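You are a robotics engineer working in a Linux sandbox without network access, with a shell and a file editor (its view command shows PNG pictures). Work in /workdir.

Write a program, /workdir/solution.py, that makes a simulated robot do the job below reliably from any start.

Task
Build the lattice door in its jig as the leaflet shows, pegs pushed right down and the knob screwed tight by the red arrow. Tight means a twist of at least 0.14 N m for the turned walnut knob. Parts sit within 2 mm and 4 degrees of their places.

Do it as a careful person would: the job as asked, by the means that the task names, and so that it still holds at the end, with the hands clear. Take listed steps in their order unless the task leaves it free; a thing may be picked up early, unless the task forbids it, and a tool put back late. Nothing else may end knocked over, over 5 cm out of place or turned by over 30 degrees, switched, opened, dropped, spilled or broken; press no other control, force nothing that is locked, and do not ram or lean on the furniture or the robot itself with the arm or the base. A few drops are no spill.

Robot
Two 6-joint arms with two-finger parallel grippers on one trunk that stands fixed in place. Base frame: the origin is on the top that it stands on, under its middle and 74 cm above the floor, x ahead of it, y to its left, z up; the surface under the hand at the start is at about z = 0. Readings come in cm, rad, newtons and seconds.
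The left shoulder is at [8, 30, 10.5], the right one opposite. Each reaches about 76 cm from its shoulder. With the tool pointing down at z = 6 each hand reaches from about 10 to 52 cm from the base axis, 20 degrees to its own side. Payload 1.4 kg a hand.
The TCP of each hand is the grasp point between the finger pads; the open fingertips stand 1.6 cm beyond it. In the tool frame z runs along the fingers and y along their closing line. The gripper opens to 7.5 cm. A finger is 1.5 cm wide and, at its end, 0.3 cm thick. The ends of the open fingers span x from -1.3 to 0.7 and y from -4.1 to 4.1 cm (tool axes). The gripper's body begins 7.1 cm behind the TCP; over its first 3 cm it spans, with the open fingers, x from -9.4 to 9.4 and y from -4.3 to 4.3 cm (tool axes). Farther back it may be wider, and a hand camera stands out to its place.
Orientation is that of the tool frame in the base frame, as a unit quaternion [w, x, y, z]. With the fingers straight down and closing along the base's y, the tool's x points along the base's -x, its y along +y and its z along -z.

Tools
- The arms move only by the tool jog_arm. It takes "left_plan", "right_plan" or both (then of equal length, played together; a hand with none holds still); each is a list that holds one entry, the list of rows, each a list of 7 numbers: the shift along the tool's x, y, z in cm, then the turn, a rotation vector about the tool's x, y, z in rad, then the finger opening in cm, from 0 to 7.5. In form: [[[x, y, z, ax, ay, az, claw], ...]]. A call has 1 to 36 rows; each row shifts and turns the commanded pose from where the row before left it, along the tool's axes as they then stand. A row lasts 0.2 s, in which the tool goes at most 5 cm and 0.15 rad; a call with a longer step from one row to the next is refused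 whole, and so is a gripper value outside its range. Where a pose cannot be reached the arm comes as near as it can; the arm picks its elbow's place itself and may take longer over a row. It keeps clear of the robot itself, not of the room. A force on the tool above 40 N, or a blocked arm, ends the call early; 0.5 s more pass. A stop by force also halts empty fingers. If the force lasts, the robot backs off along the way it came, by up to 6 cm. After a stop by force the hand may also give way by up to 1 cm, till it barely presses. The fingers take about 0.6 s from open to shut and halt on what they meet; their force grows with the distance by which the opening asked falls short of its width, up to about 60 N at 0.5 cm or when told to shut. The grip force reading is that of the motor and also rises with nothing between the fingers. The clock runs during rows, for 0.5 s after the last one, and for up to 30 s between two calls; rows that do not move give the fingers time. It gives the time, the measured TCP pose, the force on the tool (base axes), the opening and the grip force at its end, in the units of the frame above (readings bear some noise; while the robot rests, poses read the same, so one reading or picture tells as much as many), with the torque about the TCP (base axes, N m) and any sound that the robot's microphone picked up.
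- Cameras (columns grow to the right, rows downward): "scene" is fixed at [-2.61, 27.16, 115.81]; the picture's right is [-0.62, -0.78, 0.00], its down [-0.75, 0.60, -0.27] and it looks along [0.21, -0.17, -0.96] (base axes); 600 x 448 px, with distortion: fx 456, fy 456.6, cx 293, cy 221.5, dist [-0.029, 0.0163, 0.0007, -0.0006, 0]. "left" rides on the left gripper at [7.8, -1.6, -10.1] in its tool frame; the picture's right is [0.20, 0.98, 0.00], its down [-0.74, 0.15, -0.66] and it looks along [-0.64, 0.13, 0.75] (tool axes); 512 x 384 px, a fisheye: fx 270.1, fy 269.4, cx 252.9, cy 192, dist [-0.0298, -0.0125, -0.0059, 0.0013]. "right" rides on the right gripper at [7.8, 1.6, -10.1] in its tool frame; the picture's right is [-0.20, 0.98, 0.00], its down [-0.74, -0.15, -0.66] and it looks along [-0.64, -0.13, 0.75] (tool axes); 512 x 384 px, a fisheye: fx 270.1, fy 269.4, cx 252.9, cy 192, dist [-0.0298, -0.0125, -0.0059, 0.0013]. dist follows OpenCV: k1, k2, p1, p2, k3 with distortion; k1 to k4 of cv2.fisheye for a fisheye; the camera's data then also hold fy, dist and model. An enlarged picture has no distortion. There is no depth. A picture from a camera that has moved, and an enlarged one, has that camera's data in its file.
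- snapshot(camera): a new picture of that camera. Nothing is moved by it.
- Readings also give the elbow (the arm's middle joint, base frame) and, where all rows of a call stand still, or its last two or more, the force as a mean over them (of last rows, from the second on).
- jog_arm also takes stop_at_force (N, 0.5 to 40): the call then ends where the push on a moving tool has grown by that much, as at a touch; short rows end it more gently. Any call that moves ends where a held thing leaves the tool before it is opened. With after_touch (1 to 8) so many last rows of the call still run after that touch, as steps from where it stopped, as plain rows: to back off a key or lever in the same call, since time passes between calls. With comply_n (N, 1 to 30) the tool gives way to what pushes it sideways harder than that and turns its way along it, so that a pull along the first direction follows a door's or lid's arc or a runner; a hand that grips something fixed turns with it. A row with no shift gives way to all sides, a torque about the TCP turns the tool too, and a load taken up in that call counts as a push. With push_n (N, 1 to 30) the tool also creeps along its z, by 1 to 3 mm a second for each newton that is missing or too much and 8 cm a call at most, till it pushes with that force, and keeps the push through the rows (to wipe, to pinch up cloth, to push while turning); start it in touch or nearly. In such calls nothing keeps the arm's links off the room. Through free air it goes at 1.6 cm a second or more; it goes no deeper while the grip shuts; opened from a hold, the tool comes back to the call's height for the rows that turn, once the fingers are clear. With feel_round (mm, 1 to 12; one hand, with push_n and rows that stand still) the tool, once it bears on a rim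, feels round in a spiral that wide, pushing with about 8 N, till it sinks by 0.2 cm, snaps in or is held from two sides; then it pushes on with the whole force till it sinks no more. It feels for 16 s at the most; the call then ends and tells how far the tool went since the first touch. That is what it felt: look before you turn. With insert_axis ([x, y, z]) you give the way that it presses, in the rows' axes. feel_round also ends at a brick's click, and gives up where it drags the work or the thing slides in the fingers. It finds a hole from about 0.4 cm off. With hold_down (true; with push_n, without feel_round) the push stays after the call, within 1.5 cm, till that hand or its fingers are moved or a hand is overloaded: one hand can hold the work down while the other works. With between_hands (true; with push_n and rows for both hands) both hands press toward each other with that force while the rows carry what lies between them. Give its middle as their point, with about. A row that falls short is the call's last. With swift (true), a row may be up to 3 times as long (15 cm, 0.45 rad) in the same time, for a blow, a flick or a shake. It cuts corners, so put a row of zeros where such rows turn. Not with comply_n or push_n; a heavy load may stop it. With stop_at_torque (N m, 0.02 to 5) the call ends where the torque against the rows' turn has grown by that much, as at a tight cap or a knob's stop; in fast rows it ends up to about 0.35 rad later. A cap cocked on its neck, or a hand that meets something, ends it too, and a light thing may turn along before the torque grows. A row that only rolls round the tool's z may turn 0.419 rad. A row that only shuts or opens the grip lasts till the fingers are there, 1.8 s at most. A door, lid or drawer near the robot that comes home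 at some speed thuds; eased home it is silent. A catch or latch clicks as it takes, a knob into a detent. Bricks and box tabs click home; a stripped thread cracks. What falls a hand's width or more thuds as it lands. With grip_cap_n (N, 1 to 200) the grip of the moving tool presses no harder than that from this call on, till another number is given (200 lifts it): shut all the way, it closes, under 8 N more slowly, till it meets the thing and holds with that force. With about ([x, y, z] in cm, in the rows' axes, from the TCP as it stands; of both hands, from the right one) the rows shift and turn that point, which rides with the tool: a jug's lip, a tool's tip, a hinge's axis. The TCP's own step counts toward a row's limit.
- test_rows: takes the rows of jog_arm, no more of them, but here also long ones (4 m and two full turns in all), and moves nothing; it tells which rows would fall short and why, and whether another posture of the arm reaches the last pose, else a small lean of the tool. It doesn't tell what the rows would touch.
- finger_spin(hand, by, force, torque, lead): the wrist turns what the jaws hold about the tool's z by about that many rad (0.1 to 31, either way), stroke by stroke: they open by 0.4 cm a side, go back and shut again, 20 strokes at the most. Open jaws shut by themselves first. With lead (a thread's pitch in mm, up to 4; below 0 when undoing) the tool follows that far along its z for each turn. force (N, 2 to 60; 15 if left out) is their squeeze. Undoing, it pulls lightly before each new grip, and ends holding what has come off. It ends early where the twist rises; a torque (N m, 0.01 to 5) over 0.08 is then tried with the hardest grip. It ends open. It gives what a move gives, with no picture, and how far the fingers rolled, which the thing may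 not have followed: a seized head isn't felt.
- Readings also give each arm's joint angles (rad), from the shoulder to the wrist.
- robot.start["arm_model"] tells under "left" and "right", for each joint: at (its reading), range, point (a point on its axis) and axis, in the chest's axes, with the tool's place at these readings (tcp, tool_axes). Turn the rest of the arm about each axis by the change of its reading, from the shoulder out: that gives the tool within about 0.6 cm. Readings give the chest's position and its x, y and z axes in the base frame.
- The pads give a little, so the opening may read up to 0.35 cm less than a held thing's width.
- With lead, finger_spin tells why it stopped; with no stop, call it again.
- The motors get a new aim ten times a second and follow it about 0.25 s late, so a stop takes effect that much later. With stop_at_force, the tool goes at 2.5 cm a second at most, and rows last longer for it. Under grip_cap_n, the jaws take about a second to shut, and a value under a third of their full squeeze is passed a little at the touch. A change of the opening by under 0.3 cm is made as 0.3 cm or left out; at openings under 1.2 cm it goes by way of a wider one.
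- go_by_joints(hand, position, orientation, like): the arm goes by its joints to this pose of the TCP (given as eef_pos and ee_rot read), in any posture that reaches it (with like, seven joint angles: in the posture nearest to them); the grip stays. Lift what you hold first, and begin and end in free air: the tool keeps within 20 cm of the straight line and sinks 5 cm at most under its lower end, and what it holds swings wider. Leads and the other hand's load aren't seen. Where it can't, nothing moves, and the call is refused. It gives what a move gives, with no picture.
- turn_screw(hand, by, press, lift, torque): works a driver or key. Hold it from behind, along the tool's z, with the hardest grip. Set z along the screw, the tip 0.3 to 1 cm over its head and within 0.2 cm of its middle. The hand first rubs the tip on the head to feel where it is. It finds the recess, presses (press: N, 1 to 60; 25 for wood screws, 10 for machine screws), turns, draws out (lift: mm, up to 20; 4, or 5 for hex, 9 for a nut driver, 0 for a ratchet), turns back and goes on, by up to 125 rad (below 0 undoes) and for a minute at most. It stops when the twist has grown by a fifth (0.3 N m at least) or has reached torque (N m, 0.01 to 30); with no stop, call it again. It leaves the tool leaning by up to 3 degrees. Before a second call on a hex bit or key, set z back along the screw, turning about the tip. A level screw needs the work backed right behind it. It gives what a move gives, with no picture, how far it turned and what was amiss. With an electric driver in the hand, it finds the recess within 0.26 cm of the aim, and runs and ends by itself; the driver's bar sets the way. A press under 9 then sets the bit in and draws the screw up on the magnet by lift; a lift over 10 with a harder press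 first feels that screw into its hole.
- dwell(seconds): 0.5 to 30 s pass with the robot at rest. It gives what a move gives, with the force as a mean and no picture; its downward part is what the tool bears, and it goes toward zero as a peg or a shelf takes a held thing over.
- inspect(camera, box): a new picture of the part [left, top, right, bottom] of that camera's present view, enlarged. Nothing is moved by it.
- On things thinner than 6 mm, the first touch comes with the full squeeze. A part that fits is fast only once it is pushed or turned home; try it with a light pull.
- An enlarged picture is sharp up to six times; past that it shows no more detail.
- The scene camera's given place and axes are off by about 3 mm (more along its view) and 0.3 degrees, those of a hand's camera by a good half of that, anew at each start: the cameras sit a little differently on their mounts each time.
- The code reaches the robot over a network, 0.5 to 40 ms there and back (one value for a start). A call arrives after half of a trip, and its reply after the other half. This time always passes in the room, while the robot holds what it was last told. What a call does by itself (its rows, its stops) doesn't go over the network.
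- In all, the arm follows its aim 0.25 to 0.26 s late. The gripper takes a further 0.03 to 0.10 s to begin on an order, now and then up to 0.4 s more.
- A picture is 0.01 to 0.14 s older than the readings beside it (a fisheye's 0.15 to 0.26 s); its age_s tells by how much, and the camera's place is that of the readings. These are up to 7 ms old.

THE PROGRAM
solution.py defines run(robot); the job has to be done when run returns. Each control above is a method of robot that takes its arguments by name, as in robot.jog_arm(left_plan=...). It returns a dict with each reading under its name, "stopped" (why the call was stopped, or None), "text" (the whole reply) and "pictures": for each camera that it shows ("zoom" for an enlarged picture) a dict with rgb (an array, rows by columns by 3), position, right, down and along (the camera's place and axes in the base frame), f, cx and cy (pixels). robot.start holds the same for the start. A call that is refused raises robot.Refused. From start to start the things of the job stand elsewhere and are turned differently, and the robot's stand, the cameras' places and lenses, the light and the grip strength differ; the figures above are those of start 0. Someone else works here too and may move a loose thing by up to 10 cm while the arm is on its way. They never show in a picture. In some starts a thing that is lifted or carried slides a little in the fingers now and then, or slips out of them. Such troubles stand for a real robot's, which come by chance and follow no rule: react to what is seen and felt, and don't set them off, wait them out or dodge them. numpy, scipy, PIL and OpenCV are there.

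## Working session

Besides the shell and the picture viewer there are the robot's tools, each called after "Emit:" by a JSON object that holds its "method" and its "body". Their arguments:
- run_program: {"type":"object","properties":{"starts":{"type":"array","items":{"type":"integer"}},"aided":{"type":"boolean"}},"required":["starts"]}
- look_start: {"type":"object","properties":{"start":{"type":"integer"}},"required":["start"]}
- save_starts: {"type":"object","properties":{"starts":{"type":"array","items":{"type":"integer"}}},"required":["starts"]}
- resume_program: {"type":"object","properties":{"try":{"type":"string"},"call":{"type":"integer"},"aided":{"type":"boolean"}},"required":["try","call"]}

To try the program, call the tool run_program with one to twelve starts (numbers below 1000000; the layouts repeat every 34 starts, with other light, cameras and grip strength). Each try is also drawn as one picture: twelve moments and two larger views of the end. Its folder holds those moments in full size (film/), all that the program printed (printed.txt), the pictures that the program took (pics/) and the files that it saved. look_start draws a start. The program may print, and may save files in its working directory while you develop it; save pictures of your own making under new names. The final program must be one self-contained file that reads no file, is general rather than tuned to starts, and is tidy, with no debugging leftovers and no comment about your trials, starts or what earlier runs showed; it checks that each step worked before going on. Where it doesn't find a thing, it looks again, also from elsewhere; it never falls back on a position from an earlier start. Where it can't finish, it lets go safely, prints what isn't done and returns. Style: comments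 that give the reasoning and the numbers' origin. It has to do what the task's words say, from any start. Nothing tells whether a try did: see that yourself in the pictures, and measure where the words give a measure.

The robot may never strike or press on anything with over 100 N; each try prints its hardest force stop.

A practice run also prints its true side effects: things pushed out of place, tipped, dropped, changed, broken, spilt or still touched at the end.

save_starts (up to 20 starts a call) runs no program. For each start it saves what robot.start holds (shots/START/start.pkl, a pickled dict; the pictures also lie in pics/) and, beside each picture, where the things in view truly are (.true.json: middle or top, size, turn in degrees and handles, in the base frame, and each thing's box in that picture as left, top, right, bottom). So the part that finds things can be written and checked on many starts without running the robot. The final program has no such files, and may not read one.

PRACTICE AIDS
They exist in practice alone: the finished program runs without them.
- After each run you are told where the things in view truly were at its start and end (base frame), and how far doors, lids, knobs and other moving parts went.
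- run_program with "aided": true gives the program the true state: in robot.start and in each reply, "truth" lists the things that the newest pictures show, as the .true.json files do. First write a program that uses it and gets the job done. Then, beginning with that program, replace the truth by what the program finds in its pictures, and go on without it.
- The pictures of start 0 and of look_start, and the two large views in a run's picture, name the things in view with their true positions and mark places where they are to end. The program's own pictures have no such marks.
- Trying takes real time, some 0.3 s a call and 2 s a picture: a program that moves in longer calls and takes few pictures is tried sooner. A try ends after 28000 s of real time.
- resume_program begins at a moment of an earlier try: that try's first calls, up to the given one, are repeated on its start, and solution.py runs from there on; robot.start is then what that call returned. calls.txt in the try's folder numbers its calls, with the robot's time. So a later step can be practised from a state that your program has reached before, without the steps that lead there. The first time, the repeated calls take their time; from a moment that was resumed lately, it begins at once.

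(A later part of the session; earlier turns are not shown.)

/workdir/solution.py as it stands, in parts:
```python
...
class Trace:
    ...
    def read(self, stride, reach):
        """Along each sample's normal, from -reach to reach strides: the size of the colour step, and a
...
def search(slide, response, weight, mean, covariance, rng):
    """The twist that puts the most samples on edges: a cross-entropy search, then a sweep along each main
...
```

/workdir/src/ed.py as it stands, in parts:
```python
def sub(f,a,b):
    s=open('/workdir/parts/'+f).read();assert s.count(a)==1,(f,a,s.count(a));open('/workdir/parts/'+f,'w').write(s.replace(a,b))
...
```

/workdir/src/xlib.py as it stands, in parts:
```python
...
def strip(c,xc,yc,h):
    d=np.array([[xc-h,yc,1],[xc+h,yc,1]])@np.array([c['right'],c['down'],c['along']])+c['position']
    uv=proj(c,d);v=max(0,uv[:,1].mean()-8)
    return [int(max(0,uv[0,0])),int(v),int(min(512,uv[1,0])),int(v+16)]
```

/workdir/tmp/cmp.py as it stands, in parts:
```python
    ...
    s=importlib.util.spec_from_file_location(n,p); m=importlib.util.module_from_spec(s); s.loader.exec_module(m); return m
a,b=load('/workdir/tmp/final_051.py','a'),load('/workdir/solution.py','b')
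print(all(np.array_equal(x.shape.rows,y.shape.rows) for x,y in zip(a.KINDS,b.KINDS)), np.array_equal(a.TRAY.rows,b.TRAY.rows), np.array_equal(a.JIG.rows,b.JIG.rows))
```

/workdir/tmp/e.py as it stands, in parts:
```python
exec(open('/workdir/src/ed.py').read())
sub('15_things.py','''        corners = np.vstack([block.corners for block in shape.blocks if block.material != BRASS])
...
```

```bash
cd /workdir; grep -v '#DBG' parts/80_fitting.py
```

```text
# ------------------------------------------------------------------------------------------------- fitting

# The play of the joints is less than the arms' stick and slip, so each part is led in by touch, as by hand. It
# comes down with one end raised (lift), leaning (roll) and set back (along, across), till its lowest corner is
# below the height at which it has to fit between others (entry) by sink. It slides till that corner meets the
# walls, is laid level and righted along them, and then goes down. The frame has walls on one side only; a stile
# could wander 0.3 cm from them, so it is held against them (bias, in N) till it is let go.
Lead = collections.namedtuple("Lead", "entry sink lift roll along across sides bias", defaults=(0,))
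STILE_LEAD = Lead(0.54, 0.54, 0.9, 0, 0.3, 0.1, (-1,), 2)
BAR_LEAD = Lead(1.2, 0.17, 0.5, 0.35, 0.14, 0.22, (1, -1))
LEADS = {STUDDED: STILE_LEAD, PLAIN: STILE_LEAD, RAIL: Lead(0.8, 0.8, 1.15, 0, 0.3, 0.14, (1,)),
         PEG: Lead(1.6, 0.15, 0, 0.3, 0, 0.3, (1, -1)), LONG: BAR_LEAD, SHORT: BAR_LEAD,
         BRACE: Lead(1.2, 0.4, 0.7, 0, 0.35, 0, (1,)), KNOB: Lead(0.8, 0, 0, 0, 0, 0, (1,))}


def door(bench):
    return [(JIG, bench.jig)] + [(thing.kind.shape, thing.pose) for thing in bench.placed.values()]


def refit(bench, views, slots, doubt=0.05):
    """Fit parts of the door anew, within its plane. One that is in full view and does not show has come out."""
    for slot in list(slots):
        thing = bench.placed[slot]
        others = [(JIG, bench.jig, -0.03)]
        others += [(other.kind.shape, other.pose, -0.01) for other in bench.placed.values() if other is not thing]
        fit = match(views, [(thing.kind.shape, thing.pose)], thing.pose,
                    [doubt, doubt, 1e-3, 1e-4, 1e-4, 1e-4 if thing.kind.round else doubt / thing.kind.half[0]], others)
        if fit.score < 0.17 and fit.support > 150:
            del bench.placed[slot]
            raise Trouble(f"the {thing.kind.name} has come out again")
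        if fit.score > 0.12:
            thing.pose = fit.motion @ thing.pose


def review(bench, arm, slot, where, turn=0.0):
    """Look at the newest part from aslant (from a side that is turned by turn) and from above, and learn how the
    door's parts now lie. Returns the part's pose, if it shows, and the views from above."""
    kind, corners = slot.kind, apply(bench.jig, [(a * 11, b * 13.5, BOARD) for a, b in CORNERS])
    points = carried(where, kind.spheres)[:, :3]
    points, newest = np.vstack([points + 2.5 * way for way in (X, Y, -X, -Y)]), [(kind.shape, where, 0.3)]
    slants = [where[:3, :3] @ rot(turn * Z) @ rot(slant * X) @ Z for slant in (-0.7, 0.7)]
    choices = [choice for distance in (19, 25, 32) for side in slants
               for choice in bench.vantages(arm, points, distance, side)[:4]]
    aslant = [bench.view(arm, points)] if bench.go_to_one(arm, choices) else []
    if aslant and not arm.locate(aslant + [bench.view(arm)], door(bench), newest):
        aslant = []
    distances = np.add((25, 30, 35), 3 * abs(turn))
    if not any(bench.go_to_one(arm, bench.vantages(arm, corners, distance)) for distance in distances):
        return None, []
    views = [bench.view(arm, np.vstack([corner, blend(pose(corner), bench.jig, 1.08)[:3, 3] + BOARD * Z,
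                                        (corner + corners) / 2])) for corner in corners]
    if not arm.locate(views, [(JIG, bench.jig)], bench.bodies(0.1)[1:] + newest):
        return None, []
    refit(bench, views, bench.placed)
    tilt = 0.1 / max(kind.half[0], 2.5)
    doubt = [0.08, 0.08, 0.2, 0.03, tilt, tilt / 2]
    fit = match(aslant + views, [(kind.shape, where)], where, doubt, bench.bodies(-0.02))
    return (fit.motion @ where if fit.sound else None), views


def confirm(bench, arm, slot):
    """Book the newest part as home if one of three reviews finds it there: its ends within 0.19 cm of their places
    and no more than 0.15 cm too high. Otherwise it counts as loose again."""
    kind, ends, seen = slot.kind, np.outer((-1, 1), slot.kind.half * X), None
    for turn in (0, 0.8, -0.8):
        where = slot_pose(bench, slot)
        found, views = review(bench, arm, slot, where, turn)
        if found is not None:
            seen, misses = found, apply(found, ends) - apply(where, ends)
            if np.abs(misses[:, :2]).max() < 0.19 and misses[:, 2].max() < 0.15:
                bench.placed[slot] = Thing(kind, where)
                return refit(bench, views, [slot])
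    if seen is not None:
        bench.loose.append(Thing(kind, seen))
    raise Trouble(f"the {kind.name} is not home")


def watch(bench, arm, where, leaning):
    """A hand's camera hardly sees how high the ends of a part in its own fingers are. So the other hand goes
    to look on from the side, clear of the part's way: from here, by a leaning pose, to its place."""
    other, kind = bench.other(arm), arm.load
    postures = (arm.reach(part @ inv(arm.hold), -1) for part in (shifted(where, 5 * Z), leaning, where))
    here, lean, home = (arm.spheres(arm.q if q is None else q) for q in postures)
    points = apply(where, np.outer((-1, -0.7, 0, 0.7, 1), kind.half * X) + Z)
    abeam, choices = (arm.tool if kind.round else where)[:3, 1], []  # the fingers' closing line
    for distance in (22, 28, 35, 42):
        for tool, q in bench.vantages(other, points, distance + 0.4 * kind.half[0]):
            eye = apply(tool, other.mount[:3, 3])
            sight = unit(eye - points[2])
            hidden = shaded(eye, points, np.vstack([home[home[:, 3] > 1.5], other.trunk(q)])).mean()
            if abs(sight @ abeam) > 0.3 and sight[2] > 0.45 and hidden < 0.5:
                cost = distance / 25 - 3 * min(abs(sight @ abeam), 0.65) - sight[2] + 3 * hidden
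                choices.append((cost + framing(other, tool, points), tool, q))
    choices.sort(key=lambda choice: choice[0])
    return bench.go_to_one(other, [choice[1:] for choice in choices], np.vstack([here, lean, home]))


def side_view(bench, arm, kind, where):
    """The watching hand's view of a part over the door, with that hand's place put right by the door."""
    points = carried(where, kind.spheres)[:, :3]
    view = bench.view(arm, np.vstack([points + 3.5 * way for way in (X, Y, -X, -Y)]))
    whole = bench.view(arm, apply(bench.jig, JIG.rows[:, :3]))
    fit = arm.locate([view, whole], door(bench), [(kind.shape, where, 0.15)])
    return [view] if fit else []


def align(bench, arm, watched):
    """Over the door, learn where the hand truly is and how the part sits in it."""
    kind = arm.load
    views = close_ups(bench, arm, kind, arm.tool @ arm.hold)
    held = [(kind.shape, arm.tool @ arm.hold, 0.1)]
    fit = arm.locate(views + [bench.view(arm)], door(bench), held)
    beside = side_view(bench, bench.other(arm), kind, arm.tool @ arm.hold) if watched else []
    if beside:
        measure_hold(bench, arm, beside, [2, 0.3, 2, 0.3, 1.5, 0.3])
    return fit is not None and measure_hold(bench, arm, views + beside, [0.5, 1, 0.3, 1, 0.1, 1])


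class Guide:
    """Moves a held part about its place. Its state tells how the leading corner is shifted (along, across, height)
    and the part turned about it (lift, roll, swerve), and how hard it pushes (forth, aside, down) and where
    (spot: 1 at the leading end, -1 at the other). Forth and aside are toward the walls."""

    def __init__(self, arm, where, end, side):
        self.arm, self.where, self.signs, kind = arm, where, np.array([end, side, 1]), arm.load
        self.corner = kind.half * [0 if kind.round else end, side * (kind is not BRACE), -1]
        self.length = 2 * kind.half[0]
        self.state = dict.fromkeys("along across height lift roll swerve forth aside down spot".split(), 0.0)

    def tool(self, along, across, height, lift, roll, swerve, **_):
        end, side, _ = self.signs
        axes = rot(-end * side * swerve / self.length * Z) @ rot(end * lift / self.length * Y) @ rot(-side * roll * X)
        part = self.where @ pose(self.corner + self.signs * (along, across, height), axes) @ pose(-self.corner)
        return part @ inv(self.arm.hold)

    def push(self, forth, aside, down, spot, **_):
        force = self.where[:3, :3] @ (self.signs * (forth, aside, -down))
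        return apply(self.arm.hold, self.corner * [spot, 1, 1]), force

    def steer(self, **changes):
        self.state.update(changes)
        self.arm.steer(self.tool(**self.state))

    def go(self, *legs):
        """Each leg is a number of rows and the changes that are made evenly over them."""
        states = []
        for rows, changes in legs:
            states += [{key: value + k / rows * (changes.get(key, value) - value) for key, value in self.state.items()}
                       for k in range(1, rows + 1)]
            self.state = states[-1]
        self.arm.glide([self.tool(**state) for state in states], [self.push(**state) for state in states])


    def offset(self):
        """How far the part's middle is from home, along and across."""
        return ((inv(self.where) @ self.arm.tool @ self.arm.hold)[:3, 3] * self.signs)[:2]

    def height(self, ends=None):
        """How far the higher end, or the highest of these points, is from home."""
        ends = np.outer((1, -1), self.corner * X) if ends is None else ends
        return (apply(inv(self.where) @ self.arm.tool @ self.arm.hold, ends) - ends)[:, 2].max()


def lead_in(bench, guide, lead, watched):
    """One try at bringing a part home. Wood slides on wood at about half the force that presses it."""
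    arm, kind = guide.arm, guide.arm.load
    guide.steer(height=lead.entry + 1.5)
    align(bench, arm, watched)
    guide.steer(along=-lead.along, across=-lead.across, lift=lead.lift, roll=lead.roll, spot=1, height=lead.entry + 1.2,
                swerve=-0.25 * lead.across * bool(lead.lift))
    guide.steer(height=lead.entry + 0.7)
    align(bench, arm, False)
    guide.steer(height=lead.entry + 0.3)
    guide.go((3, dict(height=lead.entry - lead.sink)), (2, dict(down=1.2 * (kind is not BRACE))))
    for down in (2.2, 3.2, 4.2):  # the friction in the joints may keep the corner from sinking
        if guide.height(guide.corner[None]) > lead.entry - 0.04:
            guide.go((2, dict(down=down)))
    if lead.lift:
        # On its slope, a leaning corner runs to the wall by itself; the far end must not follow it over the rim.
        beside = dict(across=-0.04, swerve=-lead.across) if lead.roll else {}
        guide.go((6, dict(along=0, forth=2.8 if lead.roll else 2, **beside)))
        guide.go((5, dict(lift=0, spot=0, down=2, forth=1.5)))
    if lead.across:
        guide.go((5, dict(across=0, swerve=0, aside=1.5 if lead.roll else 3, forth=0.7 * guide.state["forth"])))
    else:
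        guide.go((1, dict(spot=-1, down=1.5)), (3, dict(swerve=0.15)), (6, dict(swerve=-0.15)),
                 (3, dict(swerve=0, spot=0)))
    if lead.roll:
        guide.go((8, dict(roll=0, down=2.5, forth=0.5 * guide.state["forth"], aside=1)))
    lower = min(guide.state["height"], max(guide.height() - 0.3, 0))
    guide.go((2, dict(forth=0, aside=lead.bias, down=3)), (3, dict(height=lower)))
    for k in range(8):
        if guide.height() < 0.45 or not lead.roll:
            align(bench, arm, watched)
        height = guide.height()
        if np.linalg.norm(guide.offset()) > 0.5:
            return False
        if height < (0.5 if kind is PEG else 0.15) or height > lead.entry - 0.25 and k > (0 if lead.roll else 1):
            break
        # Rock it all round, and the most toward its place.
        pushes = np.clip(-15 * guide.offset(), -3, 3) + (2 + 0.5 * k) * np.array([(-1, 0), (0, -1), (1, 0), (0, 1)])
        rocking = [(3, dict(forth=a, aside=b)) for a, b in (*pushes, (0, lead.bias))]
        guide.go((1, dict(height=max(height - 0.2, 0))), *rocking)
    # A peg that has entered is never pulled out again, as the rail may come along; it is tamped down afterward.
    return guide.height() < (1.1 if kind is PEG else 0.15 if watched else 0.3)


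def press_in(bench, arm, where, lead, side, watched):
    """Lead a part in, from either end in turn, and press it home."""
    for attempt in range(4):
        guide = Guide(arm, where, (1, -1)[attempt % 2], side)
        if lead_in(bench, guide, lead, watched):
            guide.go((3, dict(height=0, down=5)), (2, {}), (3, dict(down=0.5)))
            return
        guide.go((2, dict(forth=0, aside=0, down=0)), (5, dict(height=lead.entry + 1.5)))
        if watched and "other arm" in arm.reply["text"]:
            bench.park(bench.other(arm))
            watched = False
    raise Trouble(f"the {arm.load.name} does not go in")


def tamp(arm, where):
    """Push a peg right down with the shut fingertips, which may have met the rail while they held it."""
    axes = arm.tool[:3, :3]
    heights = TIP_CORNERS @ axes[2]
    tip = TIP_CORNERS[heights < heights.min() + 0.1].mean(axis=0)
    home = pose(where[:3, 3] + PEG.half[2] * Z - axes @ tip, axes)
    arm.play(opening=0)
    for height in (2.2, 1.5):
        arm.steer(shifted(home, height * Z))
    ramp = [(1.1, 0), (0.7, 0), (0.3, 0), (0, 0), (0, 4), (0, 8), (0, 12), (0, 12), (0, 12), (0, 6)]  # cm and N
    arm.glide([shifted(home, height * Z) for height, _ in ramp], [(tip, -force * Z) for _, force in ramp])
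    arm.rise(HOVER)


def reseat_rail(bench, arm, slot):
    """A peg that is rocked in can tip its rail and swing the other end onto the stile's shoulder, which hardly shows
    from above. So the peg for that end, still in the fingers, first pushes it outward, lightly enough to leave a
    seated rail as it is. After a setback it pushes inward before that, in case the end lies on the jig's stop."""
    rail, x, y, _ = slot.guides[0]
    if not bench.setbacks and not any(other.kind is PEG and other.guides[0][0] is rail for other in bench.placed):
        return
    middle = apply(bench.jig, (0.7 * x, y, BOARD + 0.9 + PEG.half[2]))  # with its foot clear of the pane and the stop
    outward, axes = np.sign(y) * bench.jig[:3, 1], (arm.tool @ arm.hold)[:3, :3]
    for way in [-outward] * bool(bench.setbacks) + [outward]:
        touch = pose(middle - (RAIL.half[1] + PEG.half[0]) * way, axes) @ inv(arm.hold)
        start = shifted(touch, -1.6 * way)
        if all(arm.reach(goal, 0.02) is not None for goal in (shifted(start, 3 * Z), start, touch)):
            arm.steer(shifted(start, 3 * Z))
            align(bench, arm, False)
            for height in (1, 0):
                arm.steer(shifted(start, height * Z))
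            goals = line(start, touch, 0.15) + [touch] * 4
            arm.glide(goals, [(arm.hold[:3, 3], force * way) for force in np.linspace(0, 1.6, len(goals))])
            arm.glide([start, shifted(start, 3 * Z)])
            bench.placed[rail].pose = slot_pose(bench, rail)


def insert(bench, arm, slot, grip):
    kind, where, lead = slot.kind, slot_pose(bench, slot), LEADS[slot.kind]
    carry_over(bench, arm, grip, where)
    if kind is PEG:
        reseat_rail(bench, arm, slot)
        where = slot_pose(bench, slot)
    if kind.round:
        arm.hold = arm.hold @ turned(heading(arm.hold[1, :3]) * Z - math.pi / 2 * Z)
        where = where @ turned(heading((inv(where) @ arm.tool @ arm.hold)[:3, 0]) * Z)
    leaning = {side: where @ pose((lead.entry + 1) * Z) @ turned(-side * lead.roll * X) for side in lead.sides}
    side = max(leaning, key=lambda s: slack(arm.reach(leaning[s] @ inv(arm.hold), -1)))
    watched = watch(bench, arm, where, leaning[side])
    if kind is KNOB:
        return start_thread(bench, arm, where, watched)
    press_in(bench, arm, where, lead, side, watched)
    bench.hints.append(where[:3, 3])
    let_go(arm, SPARES[1])
    if kind is PEG:
        tamp(arm, where)
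    confirm(bench, arm, slot)
    bench.hints.pop()
```

```bash
cd /workdir; grep -v '#DBG' parts/50_survey.py | cut -c1-200
```

```text
# ------------------------------------------------------------------------------------------ finding things

class Map:
    """A grid of points over a part of the bench, on which views are laid together."""

    def __init__(self, frame, low, high, cell, height):
        xs, ys = np.arange(low[0], high[0], cell), np.arange(low[1], high[1], cell)
        self.cell, self.shape = cell, (len(xs), len(ys))
        grid = np.stack([*np.meshgrid(xs, ys, indexing="ij"), np.full(self.shape, height)], axis=-1)
        self.points = apply(frame, grid.reshape(-1, 3))

    def blend(self, views, features, bodies=()):
        """features(view, colours, pixels) at each point, from the steepest view that sees it, and where any does."""
        total, best = None, np.full(len(self.points), 0.35)
        for view in views:
            pixels = view.project(self.points)
            steep = unit(view.camera[:3, 3] - self.points)[:, 2]
            seen = np.flatnonzero(view.inside(pixels) & (steep > best))
            seen = seen[~view.hidden(self.points[seen], bodies)]
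            values = features(view, view.colours(pixels.reshape(*self.shape, 2)).reshape(-1, 3)[seen], pixels[seen])
            total = np.zeros((len(best), values.shape[1]), np.float32) if total is None else total
            total[seen], best[seen] = values, steep[seen]
        return total.reshape(*self.shape, -1), best.reshape(self.shape) > 0.35

    def find_plate(self, views, half, sign):
        """The likeliest pose, up to a half turn, of a rectangle that is warmer (sign 1) or colder (-1) in
        colour than each of its four borders, and by how much."""
        span = COLOURS[PLY, :2] - COLOURS[BLUE, :2]
        warmth, seen = self.blend(views, lambda view, rgb, _: chroma(rgb)[:, :2] @ span[:, None] / (span @ span))
        warmth, seen = sign * warmth[..., 0] * seen, seen.astype(np.float32)
        size = math.ceil((math.hypot(*half) + 3) / self.cell)
        u, v = np.mgrid[-size:size + 1, -size:size + 1] * self.cell
        best = (-1.0, None)
        for yaw in np.arange(-math.pi / 2, math.pi / 2 - 0.01, math.pi / 16):
            x, y = u * math.cos(yaw) + v * math.sin(yaw), v * math.cos(yaw) - u * math.sin(yaw)
            along, across = np.abs(x) < half[0], np.abs(y) < half[1]
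            masks = [along & across] + [across & (np.abs(x - s * (half[0] + 1.2)) < 1.2) for s in (-1, 1)]
            masks += [along & (np.abs(y - s * (half[1] + 1.2)) < 1.2) for s in (-1, 1)]
            kernels = [(mask / mask.sum()).astype(np.float32) for mask in masks]
            shares = np.array([cv2.filter2D(seen, -1, k, borderType=cv2.BORDER_CONSTANT) for k in kernels])
            means = np.array([cv2.filter2D(warmth, -1, k, borderType=cv2.BORDER_CONSTANT) for k in kernels])
            means /= np.maximum(shares, 0.01)
            contrast = means[0] - (means[1:].max(axis=0) + means[1:].mean(axis=0)) / 2
            merit = np.where(shares.min(axis=0) > 0.35, contrast, -1)
            if merit.max() > best[0]:
                best = (float(merit.max()), pose(self.points[merit.argmax()] * [1, 1, 0], rot(yaw * Z)))
        return best


def sample(view, points):
    """The median colour of those points that show."""
    points = points[view.inside(view.project(points)) & ~view.hidden(points)]
    return np.median(view.colours(view.project(points)[None])[0], axis=0) if len(points) > 2 else None


def learn_colours(view, jig):
    grid = np.array([(x, y, BOARD) for x in np.arange(-11, 11.1, 0.5) for y in np.arange(-13, 13.1, 0.5)])
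    x, y = np.abs(grid[:, :2]).T
    colours = [sample(view, apply(jig, grid[mask])) for mask in ((x > 7.8) & (y < 7.5) | (y > 10.2) & (x < 5),
                                                                 (x < 6) & (y < 8.5))]
    if all(colour is not None for colour in colours):
        view.palette.learn(*colours)


def spot_jig(view):
    """The jig's pose as this view has it, if it shows: a cold panel on warm plywood, and the red arrow."""
    eye = view.camera[:3, 3]
    # Seen aslant from an arm whose errors are not known yet, the jig may seem centimetres too high or too low.
    found = [(*Map(np.eye(4), eye - 55, eye + 55, 0.6, 1.4 + z).find_plate([view], (6.9, 9.4), -1), z)
             for z in (0, 2.5, 5, -2.5)]
    contrast, jig, z = max(found, key=lambda entry: entry[0])
    if contrast < 0.4:
        return None
    jig = shifted(jig, z * Z)
    learn_colours(view, jig)
    fit = match([view], [(JIG, jig)], jig, [0.8, 0.8, 1.2, 0.06, 0.06, 0.08])
    if fit.score < 0.18:
        return None
    ends = [fit.motion @ jig @ turned(k * math.pi * Z) for k in (0, 1)]
    colours = [sample(view, apply(end, [(-11.5 + 0.2 * a, 0.2 * b, BOARD) for a, b in CORNERS])) for end in ends]
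    red = [0.5 if colour is None else (chroma(colour) - view.palette.offset)[0] for colour in colours]
    return ends[int(np.argmax(red))] if abs(red[0] - red[1]) > 0.2 else None


def level(where):
    return pose(where[:3, 3] * [1, 1, 0], rot(heading(where[:3, 0]) * Z))


def find_jig(bench):
    """Look down on the middle of the arms' reach, from side to side. Returns the arm that saw the jig."""
    for distance, y in itertools.product((36, 30), (12, -12, 24, -24, 2, -2)):
        arm, area = bench.arms[y > 0], [(31 + 11 * a, y + 13 * b, 1) for a, b in CORNERS]
        jig = spot_jig(bench.view(arm)) if bench.go_to_one(arm, bench.vantages(arm, area, distance)) else None
        if jig is not None:
            bench.jig = level(jig)
            return arm
    raise Trouble("the jig is not to be seen")


def calibrate(bench, arm, landmarks, count):
    """Look at the landmarks from postures that are as unlike as can be, which shows the joints' errors."""
    choices = [choice for _, where in landmarks for distance in (21, 27, 35)
               for choice in bench.vantages(arm, where[:3, 3], distance)]
    been, good = [arm.q], 0
    for _ in range(2 * count):
        choices.sort(key=lambda c: -min(np.abs(c[1] - q) @ [2, 1, 1, 1, 1, 0.7] for q in been) + 3 * c[0][2, 2])
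        if good == count or not bench.go_to_one(arm, choices):
            break
        been.append(arm.q)
        fit = arm.locate([bench.view(arm)], landmarks)
        good += fit is not None
    if good < 3:
        raise Trouble(f"the {arm.name} camera does not make out the jig")


def set_up(bench, arm):
    """Teach an arm its camera's colours and mount, and its own errors."""
    for distance in (30, 36, 42, 26):
        if bench.go_to_one(arm, bench.vantages(arm, bench.jig[:3, 3], distance)):
            jig = spot_jig(bench.view(arm))
            if jig is not None:
                arm.correct(jig @ inv(bench.jig), spread(inv(arm.tool) @ jig, [0.5] * 3 + [0.02] * 3))
                break
    else:
        raise Trouble(f"the {arm.name} camera does not find the jig")
    arm.find_mount()
    view = bench.view(arm)
    if arm.locate([view], [(JIG, bench.jig)]):
        learn_colours(view, bench.jig)
    calibrate(bench, arm, [(JIG, bench.jig)], 5)


def bearings(bench, arm):
    """A wide view. Where the jig or the tray is near in it, they put the hand's place right, so that what is seen
    from here lies truly among their walls."""
    view = bench.view(arm)
    landmarks = [(shape, where) for shape, where in ((JIG, bench.jig), (TRAY, bench.tray)) if where is not None
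                 and view.inside(view.project(where[:3, 3]), 40) and gap(where, view.camera)[0] < 45]
    if landmarks:
        arm.locate([view], landmarks, bench.parts())
    return view


def nearer_arm(bench, place):
    return min(bench.arms, key=lambda arm: np.linalg.norm(arm.foot - place))


def scan(bench, targets):
    """A wide view of each target, taken by the nearer hand."""
    views = []
    for arm, target in itertools.product(bench.arms, targets):
        if arm is nearer_arm(bench, target):
            if any(bench.go_to_one(arm, bench.vantages(arm, target, distance)) for distance in (28, 36)):
                views.append(bearings(bench, arm))
    return views


def bench_map(bench, cell, middle=(0, 0, 0), radius=200):
    """A map of the bench's top within a square about a point."""
    middle, (low, high) = apply(inv(bench.jig), middle)[:2], np.transpose([BENCH_X, BENCH_Y])
    return Map(bench.jig, np.clip(middle - radius, low, high - 5), np.clip(middle + radius, low + 5, high), cell, 0.6)


def best_views(views, points, bodies=()):
    """The views in order of how fully, how steeply and from how near they show these points."""
    def merit(view):
        shown = view.inside(view.project(points), 4) & ~view.hidden(points, bodies)
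        sight = view.camera[:3, 3] - points.mean(axis=0)
        return shown.mean() ** 3 * unit(sight)[2] / np.linalg.norm(sight)
    return sorted(views, key=merit, reverse=True)


def find_tray(bench, views):
    chart = bench_map(bench, 0.6)
    for view in views:
        view.blockers.append((JIG, bench.jig, 0.3))
    _, tray = chart.find_plate(views, TRAY.high[:2], 1)
    for view in views:
        view.blockers.pop()
    if tray is not None:
        view = best_views(views, apply(tray, [(a * 11, b * 13, 1) for a, b in CORNERS] + [Z]))[0]
        ends = [tray @ turned(k * math.pi * Z) for k in (0, 1)]
        fits = [match([view], [(TRAY, end)], end, [0.6, 0.6, 0.1, 0.005, 0.005, 0.06]) for end in ends]
        fit, end = max(zip(fits, ends), key=lambda pair: pair[0].score)
        if fit.score > 0.15:
            bench.tray = level(fit.motion @ end)
            pin_tray(bench)


def pin_tray(bench):
    """Fingers have to get in between the jig and the tray, so the one is measured from the other in a single look."""
    boards = [(JIG, bench.jig), (TRAY, bench.tray)]
    middles = [where[:3, 3] for _, where in boards]
    arm = nearer_arm(bench, np.mean(middles, axis=0))
    if any(bench.go_to_one(arm, bench.vantages(arm, middles, distance)) for distance in (32, 38, 44)):
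        views = [bench.view(arm, apply(where, shape.rows[:, :3])) for shape, where in boards]
        unsure = spread(inv(arm.tool) @ bench.tray, [0.4, 0.4, 0.01, 1e-3, 1e-3, 0.02])
        fit = arm.locate(views, boards[:1], bench.parts()) and arm.locate(views, boards[1:], bench.parts(), unsure)
        if fit:
            bench.tray = level(fit.motion @ bench.tray)


def find_leaflet(bench, views):
    """The leaflet is the one large pale patch. Its foot is the straight stretch of the patch's near edge."""
    chart = bench_map(bench, 0.4)
    chart.points[:, 2] = 0
    pale = chart.blend(views, lambda view, rgb, _: view.palette.shares(rgb)[:, [WHITE, MAPLE]])[0].sum(axis=2)
    patch = cv2.morphologyEx((cv2.blur(pale, (3, 3)) > 0.6).astype(np.uint8), cv2.MORPH_OPEN, np.ones((5, 5)))
    patch[:int(-BENCH_X[0] / chart.cell)] = 0
    columns = np.flatnonzero(patch.any(axis=0))
    edge = chart.points.reshape(*chart.shape, 3)[patch.argmax(axis=0)[columns], columns]
    foot = edge[:0]
    for a, b in zip(edge, edge[40:]):
        on_line = edge[np.abs(np.cross(edge - a, unit(b - a))[:, 2]) < 0.5]
        foot = max(foot, on_line, key=len)
    if len(foot) * chart.cell > 25:
        # It is an A3 sheet that leans back by 30 degrees; the box also takes in the fold behind it.
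        middle, axes = (foot[0] + foot[-1]) / 2, rot((heading(foot[-1] - foot[0]) - math.pi / 2) * Z)
        half = max(21.5, np.linalg.norm(foot[-1] - foot[0]) / 2, 43 - np.linalg.norm(foot[-1] - foot[0]) / 2)
        bench.leaflet = (pose(middle, axes @ rot(0.52 * Y)) @ pose((7.7, 0, 15)), (8, half, 16))


def strongest_strip(points, width):
    """Among scattered points, the straight unbroken strip of this width that holds the most. Returns its
    middle, heading and length, and which points are in it."""
    angles = np.arange(120) * math.pi / 120
    across = (points[:, :2] - points[:, :2].mean(axis=0)) @ np.array([-np.sin(angles), np.cos(angles)])
    bins = np.round((across - across.min()) / 0.1).astype(int)
    counts = np.array([np.bincount(column, minlength=bins.max() + 1) for column in bins.T], np.float32)
    counts = cv2.blur(cv2.blur(counts, (int(width / 0.1) | 1, 1), borderType=cv2.BORDER_CONSTANT), (5, 1))
    angle, offset = np.unravel_index(counts.argmax(), counts.shape)
    inside = np.abs(bins[:, angle] - offset) * 0.1 <= width / 2 + 0.1
    along = points @ [math.cos(angles[angle]), math.sin(angles[angle]), 0]
    ordered = np.sort(along[inside])
    run = max(np.split(ordered, np.flatnonzero(np.diff(ordered) > 1.5) + 1), key=len)
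    inside &= (along >= run[0]) & (along <= run[-1])
    middle = points[inside].mean(axis=0)
    middle += ((run[0] + run[-1]) / 2 - along[inside].mean()) * rot(angles[angle] * Z)[:, 0]
    return middle, angles[angle], run[-1] - run[0] + 0.2, inside


def rest_on(ground, middle, yaw, kind, rest, overhang=0.3):
    """The pose of a part that lies in one of its rests along a heading over a point. Like any straight thing,
    it bears on the highest line between two points of the ground to either side of its middle."""
    corners, axes = np.vstack([apply(rest, block.corners) for block in kind.shape.blocks]), rot(yaw * Z)
    half = max(corners[:, 0].max() - overhang, 0.1)
    spots = np.linspace(-half, half, 2 * math.ceil(half / 0.4) + 2)
    heights = ground.heights(middle + np.outer(spots, axes[:, 0]))
    near, far = np.split(np.array([spots, heights]), 2, axis=1)
    slopes = (far[1] - near[1][:, None]) / (far[0] - near[0][:, None])
    levels = near[1][:, None] - slopes * near[0][:, None] - 1e-3 * np.abs(slopes)
    slope = slopes.flat[levels.argmax()] * (not kind.round)
    return pose((*middle[:2], levels.max() - corners[:, 2].min()), axes @ rot(-math.atan(slope) * Y)) @ rest


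def resting(ground, middle, yaw, kind, rest):
    """The poses that such a part may have: its ends may or may not reach a step, and a peg may be in a hole."""
    where, other = (rest_on(ground, middle, yaw, kind, rest, overhang) for overhang in (0.2, 1.3))
    if kind is PEG and abs(rest[2, 2]) > 0.9 and where[2, 3] > 3:
        return [where, shifted(where, -1.0 * Z)]
    return [where, other] if gap(where, other)[0] > 0.1 else [where]


def guesses(kinds, ground, material, middle, yaw, length):
    """Those of these kinds of part, with poses, that might show as this strip."""
    for kind in kinds:
        for rest in kind.rests if kind.material == material else ():
            half = np.abs(rest[:3, :3]) @ kind.half
            # A part may show shorter where it is hidden, and longer by its height in a slanting view.
            spare = 2 * half[0] - length
            if -1.5 - 1.5 * half[2] < spare < 1.5 + 0.9 * half[0]:
                for shift in (0,) if abs(spare) < 1 else (-spare / 2, 0, spare / 2):
                    for where in resting(ground, middle + shift * rot(yaw * Z)[:, 0], yaw, kind, rest):
                        yield kind, where


def seated(ground, kind, where, eye):
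    """A single view tells depth badly: move a fitted pose along the line of sight till it rests on the ground.
    Returns that pose, if it is near, and how far the part's ends had to go."""
    frame, sight = axis_frame(kind, where), where[:3, 3] - eye
    rest = max(kind.rests, key=lambda rest: (frame @ rest)[:3, 2] @ where[:3, 2] if kind.round
               else np.trace(kind.twins @ inv(where) @ frame @ rest, axis1=1, axis2=2).max())
    options = []
    for option in resting(ground, where[:3, 3], heading(frame[:3, 0]), kind, rest):
        option = shifted(option, sight * [1, 1, 0] * (option[2, 3] - where[2, 3]) / sight[2])
        option = min(option @ kind.twins, key=lambda twin: gap(twin, where)[1])
        options.append((gap(option, where)[0] + np.abs((option - where)[2, :3]) @ kind.half * 0.7, option))
    distance, option = min(options, key=lambda pair: pair[0])
    return (option if distance < 1.1 else where), distance


def axis_frame(kind, where):
    """A level frame at a part's middle, with its x along the part."""
    axis = where[:3, 2] if kind.round else where[:3, 0]
    return pose(where[:3, 3], rot(heading(axis) * Z))


def filling(view, shape, where, others):
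    """The pixels that a shape covers, one in four of them, with the material that it shows at each."""
    labels = np.full(view.rgb.shape[:2], OTHER, np.uint8)
    for block in shape.blocks:
        corners = apply(where, block.corners)
        hull = cv2.convexHull(np.round(8 * view.project(corners)).astype(np.int32))
        cv2.fillConvexPoly(labels, hull, block.material, shift=3)
    rows, columns = 2 * np.argwhere(labels[::2, ::2] != OTHER).T
    pixels = np.column_stack([columns, rows])
    seen = ~view.hidden(view.on_level(pixels, where[2, 3] + 0.2), others)
    return view.rgb[rows[seen], columns[seen]], labels[rows[seen], columns[seen]]


def weigh(view, kind, where, doubt, others):
    """Fit a part to a view. Returns the evidence for it and its pose. The evidence, in pixels along the part,
    is that of the edges that agree and of the inside that has the right colour, less what fails to show."""
    fit = match([view], [(kind.shape, where)], axis_frame(kind, where), doubt, others)
    where = fit.motion @ where
    colours, labels = filling(view, kind.shape, where, others)
    if not fit.traces or len(labels) < 8:
        return -1.0, where
    trace, own = fit.traces[0], np.sum(view.palette.shares(colours) * KIN[labels], axis=1).mean()
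    outline = trace.outline * trace.length
    edges = (trace.agreed - np.where(trace.outline, 0.22, 0.06)) @ trace.length
    if own < 0.45 or edges < 0.08 * (outline.sum() + 30):
        return -1.0, where
    # Where a whole stretch of the part shows no outline on either side, the part is not there.
    stretch = ((apply(inv(where), trace.points)[:, 0] + 15) / 1.5).astype(int)
    lengths = np.bincount(stretch, outline)
    missing = lengths @ (np.bincount(stretch, outline * trace.agreed) < 0.15 * lengths)
    return edges - 2 * missing + (own - 0.7) * outline.sum(), where


def right_way_round(views, kind, where, others):
    """A long part fills the same box after a half turn about any axis. With the pose held fast, the edges that
    these four share count alike, and the notches and laps decide."""
    turns, merits = [np.eye(4)] + [turned(math.pi * axis) for axis in (X, Y, Z)], np.zeros(4)
    for view in views:
        fitted = match([view], [(kind.shape, where)], where, [0.15] * 3 + [0.02, 0.01, 0.01], others).motion @ where
        for k, turn in enumerate(turns):
            fit = match([view], [(kind.shape, fitted @ turn)], where, [0.02] + [1e-3] * 2 + [1e-4] * 3, others)
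            merits[k] += sum((trace.agreed - np.where(trace.outline, 0.3, 0.15)) @ trace.length for trace in fit.traces)
    return where @ turns[merits.argmax()]


def has_stud(view, stile):
    """Whether brass shows where the stud of an upright stile would stand."""
    points = STUD + list(itertools.product(*[np.linspace(-0.7, 0.7, 15)] * 2, [0]))
    shares = view.palette.shares(view.colours(view.project(apply(stile, points))[None]))[0]
    return np.mean(shares[:, BRASS] > 0.6) > 0.06


Strip = collections.namedtuple("Strip", "material middle yaw length")


def axis_points(strip, beyond=0.0):
    return strip.middle + np.outer(np.linspace(-1, 1, 9) * (strip.length / 2 + beyond), rot(strip.yaw * Z)[:, 0])


def find_strips(bench, views, middle=(0, 0, 0), radius=200, doubted=()):
    """Strips of the parts' colours that these views show, apart from the parts that are known and not doubted."""
    # Seen from above, a brace is 0.4 cm wide. The coarse map, which is fooled less often, may just miss that.
    chart = bench_map(bench, 0.1 if radius < 8 else 0.14 if bench.surveys > 1 else 0.2, middle, radius)
    chart.points[:, 2] += Room(bench.fixtures(combs=False)).heights(chart.points)
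    known = [(thing.kind.shape, thing.pose, 0.35) for thing in bench.loose if thing not in doubted]
    if bench.leaflet:
        known.append((Shape([box(*np.outer(bench.leaflet[1], (-1, 1)), WHITE)], spacing=50), bench.leaflet[0], 0.3))

    def unexplained(view, rgb, pixels):
        """A part may have fallen on the door, so built-in parts explain only their own colours."""
        shares, beyond = view.palette.shares(rgb)[:, [CHERRY, MAPLE, WALNUT]], view.on_level(pixels, 0)
        for material, margin, columns in ((CHERRY, 0.3, [0]), (MAPLE, 0.25, [1]), (WALNUT, 0.25, [0, 2])):
            bodies = [(t.kind.shape, t.pose, margin) for t in bench.placed.values() if t.kind.material == material]
            if bodies:
                shares[np.ix_(view.hidden(beyond, bodies), columns)] = 0
        return shares

    shares, _ = chart.blend(views, unexplained, known)
    cherry, maple, walnut = (cv2.blur(shares[..., k], (3, 3)) for k in range(3))
    # Walnut that stands on wood shines as red as cherry, but cherry parts are all broad.
    broad = cv2.morphologyEx((cherry > 0.5).astype(np.uint8), cv2.MORPH_OPEN, np.ones((int(1.2 / chart.cell),) * 2))
    slim = (cherry + walnut > 0.5) & (cv2.dilate(broad, np.ones((int(1.8 / chart.cell),) * 2)) == 0)
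    for material, mask, width, least in ((CHERRY, broad > 0, 2.8, 8), (MAPLE, maple > 0.5, 0.8, 1.5),
                                         (WALNUT, slim, 0.9, 0.27)):
        count, labels = cv2.connectedComponents(cv2.dilate(mask.astype(np.uint8), np.ones((5, 5))))
        for label in range(1, count):
            points = chart.points[(mask & (labels == label)).ravel()]
            while len(points):
                *strip, inside = strongest_strip(points, width)
                if inside.sum() * chart.cell ** 2 < least:
                    break
                yield Strip(material, *strip)
                local = (points - strip[0]) @ rot(strip[1] * Z)
                points = points[(np.abs(local[:, 0]) > strip[2] / 2 + 0.6) | (np.abs(local[:, 1]) > width / 2 + 0.6)]


def covered(thing, strip):
    """The share of a strip that a part of its material explains."""
    inside = np.abs(apply(inv(thing.pose), axis_points(strip, -0.1 * strip.length))) < thing.kind.half + 1
    return inside.all(axis=1).mean() * (thing.kind.material == strip.material)


def overlap(a, b):
    """Whether much of one part lies over or under the other, or in it."""
    one, other = carried(a.pose, a.kind.spheres), carried(b.pose, b.kind.spheres)
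    touching = cdist(one[:, :2], other[:, :2]) - one[:, 3:] - other[:, 3] < 0.1
    return a.kind.material == b.kind.material and max(touching.any(axis=0).mean(), touching.any(axis=1).mean()) > 0.4


def examine(bench, seed, kinds):
    """Look at a strip from half a radian to either side, where notches show as gaps and a standing peg differs
    from a lying one, and if need be from above. Add the parts that it is made of; those that were thought to lie
    there have to stand up to them."""
    arm, ends, views, found = nearer_arm(bench, seed.middle), axis_points(seed, 2.5), [], []
    rivals = [thing for thing in bench.loose if covered(thing, seed)]
    for slant in (-0.55, 0.55, 0):
        side = rot(seed.yaw * Z) @ rot(slant * X) @ Z
        if not found and any(bench.go_to_one(arm, bench.vantages(arm, ends, distance + 0.3 * seed.length, side))
                             for distance in (17, 23, 30)):
            bearings(bench, arm)
            views.append(bench.view(arm, np.vstack([ends + 2.5 * way for way in (X, Y, -X, -Y, Z)])))
            found = make_out(bench, views, seed, kinds, rivals) if len(views) > 1 else []
    best = max(found, key=lambda thing: thing.evidence, default=None)
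    if best and 2 * best.kind.half[0] > seed.length + 4:  # both ends have to be in view to tell bars apart
        return examine(bench, Strip(seed.material, best.place, heading(best.pose[:3, 0]), 2 * best.kind.half[0]), kinds)
    bench.loose, others = [thing for thing in bench.loose if thing not in rivals], bench.bodies(-0.25)
    for thing in sorted(found + rivals, key=lambda thing: -thing.evidence):
        as_high = [known for known in bench.placed.values() if known.place[2] + 0.5 > thing.place[2]]
        if any(overlap(thing, known) for known in bench.loose + as_high):
            continue
        bench.loose.append(thing)
        if thing in found and thing.kind.half[0] > 5:
            thing.pose = right_way_round(views, thing.kind, thing.pose, others)
            if thing.kind in (STUDDED, PLAIN) and thing.pose[2, 2] > 0.9:
                thing.kind = STUDDED if any(has_stud(view, thing.pose) for view in views) else PLAIN
            arm.locate(views[-1:], [(thing.kind.shape, thing.pose)], others, looseness(arm, thing, 0.3))


def looseness(arm, thing, doubt):
    """The covariance of a loose part's pose in a tool's frame: if it lies level, its height is known."""
    up = np.abs(thing.pose[2, :3])
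    slanted = (max(up[2], math.hypot(*up[:2])) if thing.kind.round else up.max()) < 0.9998
    off_level = [0.15, 0.1, 0.03] if slanted else [0.03, 0.004, 0.004]
    return spread(inv(arm.tool) @ axis_frame(thing.kind, thing.pose),
                  [doubt, doubt, *off_level, doubt / max(thing.kind.half[0], 2)])


def make_out(bench, views, seed, kinds, rivals):
    """The parts that a strip may be. A guess that fits one view has to fit another, and should rest on the ground."""
    ground, others, found = Room(bench.fixtures(combs=False)), bench.bodies(-0.25), []
    for view in views:
        for strip in find_strips(bench, [view], seed.middle, seed.length / 2 + 5, rivals):
            if strip.material != seed.material or cdist(axis_points(strip), axis_points(seed)).min() > 2:
                continue
            doubt = [0.5, 0.35, 0.2, 0.1, 0.02 + 0.1 / strip.length, 0.02 + 0.2 / strip.length]
            tried = [(*weigh(view, kind, where, doubt, others), kind) for kind, where in guesses(kinds, ground, *strip)]
            tried.sort(key=lambda entry: -entry[0])
            for (evidence, where, kind), other in itertools.product(tried[:4], views):
                if evidence > 0 and other is not view:
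                    more, second = weigh(other, kind, where, [0.25] * 3 + [0.05, 0.02, 0.02], others)
                    eye = (view.camera + other.camera)[:3, 3] / 2
                    rest, afloat = seated(ground, kind, blend(where, second, 0.5), eye)
                    doubtful = (gap(where, second)[0] / 1.2) ** 2 + np.clip((afloat - 0.5) / 1.4, 0, 0.7) ** 2
                    if more > 0:
                        found.append(Thing(kind, rest, (evidence + more) * math.exp(-doubtful)))
    return found


def lacking(bench):
    """How many parts of each kind are still to be found (below 0: too many were made out)."""
    needed = [slot.kind for step in STEPS for slot in step if slot not in bench.placed]
    return {kind: needed.count(kind) - sum(thing.kind is kind for thing in bench.loose) for kind in KINDS}


def examine_all(bench, seeds):
    """Examine the seeds that may be a lacking part: hand by hand, the nearest one next, but for those that a
    found part explains."""
    materials = {kind.material for kind, count in lacking(bench).items() if count > 0}
    kinds = list(dict.fromkeys(slot.kind for step in STEPS for slot in step if slot not in bench.placed))
    seeds, last = [seed for seed in seeds if seed.material in materials], bench.arms[0].tool[:3, 3]
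    while seeds:
        seed = seeds.pop(int(np.argmin([np.linalg.norm(s.middle - last) + 100 * (s.middle[1] > 0) for s in seeds])))
        if all(covered(thing, seed) < 1 for thing in bench.loose):
            examine(bench, seed, kinds)
            last = seed.middle


def survey(bench):
    """Look over the whole bench, each time from other places, and examine all that is not known yet."""
    shift = (0, 1, -1)[bench.surveys % 3]
    bench.surveys += 1
    bench.loose = [thing for thing in bench.loose if lacking(bench)[thing.kind] >= 0]  # of too many, one is wrong
    xs, ys = np.add((-22, 0, 21), -5 * abs(shift)), np.linspace(BENCH_Y[0] + 12, BENCH_Y[1] - 12, 6) + 6 * shift
    views = scan(bench, [apply(bench.jig, (x, y, 0)) for k, y in enumerate(ys) for x in xs[::(-1) ** k]])
    find_tray(bench, views)
    if bench.leaflet is None:
        find_leaflet(bench, views)
    examine_all(bench, find_strips(bench, views))


def look_round(bench, place):
    """Find what lies unknown within 18 cm of a place, and in an enlarged picture what is small and nearer."""
    place = place * [1, 1, 0]
    views = scan(bench, [place])
    if views:
        near = bench.view(nearer_arm(bench, place), place + 12 * np.array([X, Y, -X, -Y]))
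        examine_all(bench, find_strips(bench, [near] + views, place, 18))
```

```bash
cd /workdir; grep -n -B3 -A6 "def tell" parts/80_fitting.py | cut -c1-150; python3 - <<'EOF'
import re
s=open('/workdir/solution.py').read()
for m in re.finditer(r'\n\n\n+(?=[ ])|\n\n\n\n+',s): print(s[:m.start()].count('\n')+1, repr(s[m.end():m.end()+50]))
for w in ('start [0-9]','trial','tried','debug','DBG','TODO','earlier run','truth','open\\(','pickle','time\\.'):
    for i,l in enumerate(s.splitlines()):
        if re.search(w,l): print(w,i+1,l.strip()[:130])
EOF
python3 -m pyflakes solution.py 2>&1 | head
```

```text
161-        self.arm.glide([self.tool(**state) for state in states], [self.push(**state) for state in states])
162-        self.tell()  #DBG
163-
164:    def tell(self, tag=""):  #DBG
165-        now = inv(self.where) @ self.arm.tool @ self.arm.hold  #DBG
166-        log("   %-5s" % tag, np.round(10 * (apply(now, self.corner) - self.corner) * self.signs, 1), "far", np.round(10 * (apply(now, self.corner 
167-
168-    def offset(self):
169-        """How far the part's middle is from home, along and across."""
170-        return ((inv(self.where) @ self.arm.tool @ self.arm.hold)[:3, 3] * self.signs)[:2]
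2359 '    def offset(self):\n        """How far the part\''
tried 1719 tried = [(*weigh(view, kind, where, doubt, others), kind) for kind, where in guesses(kinds, ground, *strip)]
tried 1720 tried.sort(key=lambda entry: -entry[0])
tried 1721 for (evidence, where, kind), other in itertools.product(tried[:4], views):
tried 2125 the part on. With more effort, more grips and tighter places are tried."""
python3.13: No module named pyflakes
```

```bash
cd /workdir; python3 - <<'EOF'
exec(open('/workdir/src/ed.py').read())
sub('80_fitting.py','''        self.tell()  #DBG

    def tell''','''        self.tell()  #DBG
    #DBG
    def tell''')
EOF
python3 build.py; python3 build.py final; python3 src/names.py; rm -rf tmp/parts_055; cp -r parts tmp/parts_055; cp solution.py tmp/final_055.py; diff tmp/final_052.py solution.py
```

```text
unused globals {'MAT', 'finger_shape'}
unused attrs set() unused methods {'__init__'}
lines 2765 long 0 120
306,307c306
<         corners = np.vstack([block.corners for block in shape.blocks if block.material != BRASS])
<         self.rests = [shifted(rest, -apply(rest, corners)[:, 2].min() * Z) for rest in rests]
---
>         self.rests = [self.grounded(rest) for rest in rests]
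314a314,318
>     def grounded(self, turn):
>         """The pose in which the part has this turn and just touches the ground."""
>         corners = np.vstack([block.corners for block in self.shape.blocks if block.material != BRASS])
>         return shifted(turn, -apply(turn, corners)[:, 2].min() * Z)
> 
354c358
<         one side, it stands when the hand leans by 0.73 rad to the other."""
---
>         one side, it stands when the hand leans by 0.73 rad to the other. An upturned knob is taken by its head too."""
355a360,361
>         for lean in LEANS if radius > 1 else ():
>             yield Grip(1 + abs(lean), turned(math.pi * X) @ fingers_at(lean, 0, 0.15 - height), 2 * radius)
379a386,388
> # No hand can turn an upturned knob as far as it lies. But tipped by over 1.06 rad, it has its weight beyond the rim
> # of its head, and falls the rest of the way by itself.
> TIPPED = KNOB.grounded(turned((math.pi - 1.35) * Y))
2166c2175,2176
<     for rest in (rest for rest in kind.rests if kind.turns_left(rest) == max(turns - 1, 0)):
---
>     rests = [rest for rest in kind.rests if kind.turns_left(rest) == max(turns - 1, 0)]
>     for rest in [TIPPED] if kind is KNOB and turns == 2 else rests:
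2351d2360
< 
2641a2651,2652
>         if thing.kind.round and thing.kind.turns_left(target):  # it may roll off
>             bench.hints.append(bench.loose.pop().place)
```

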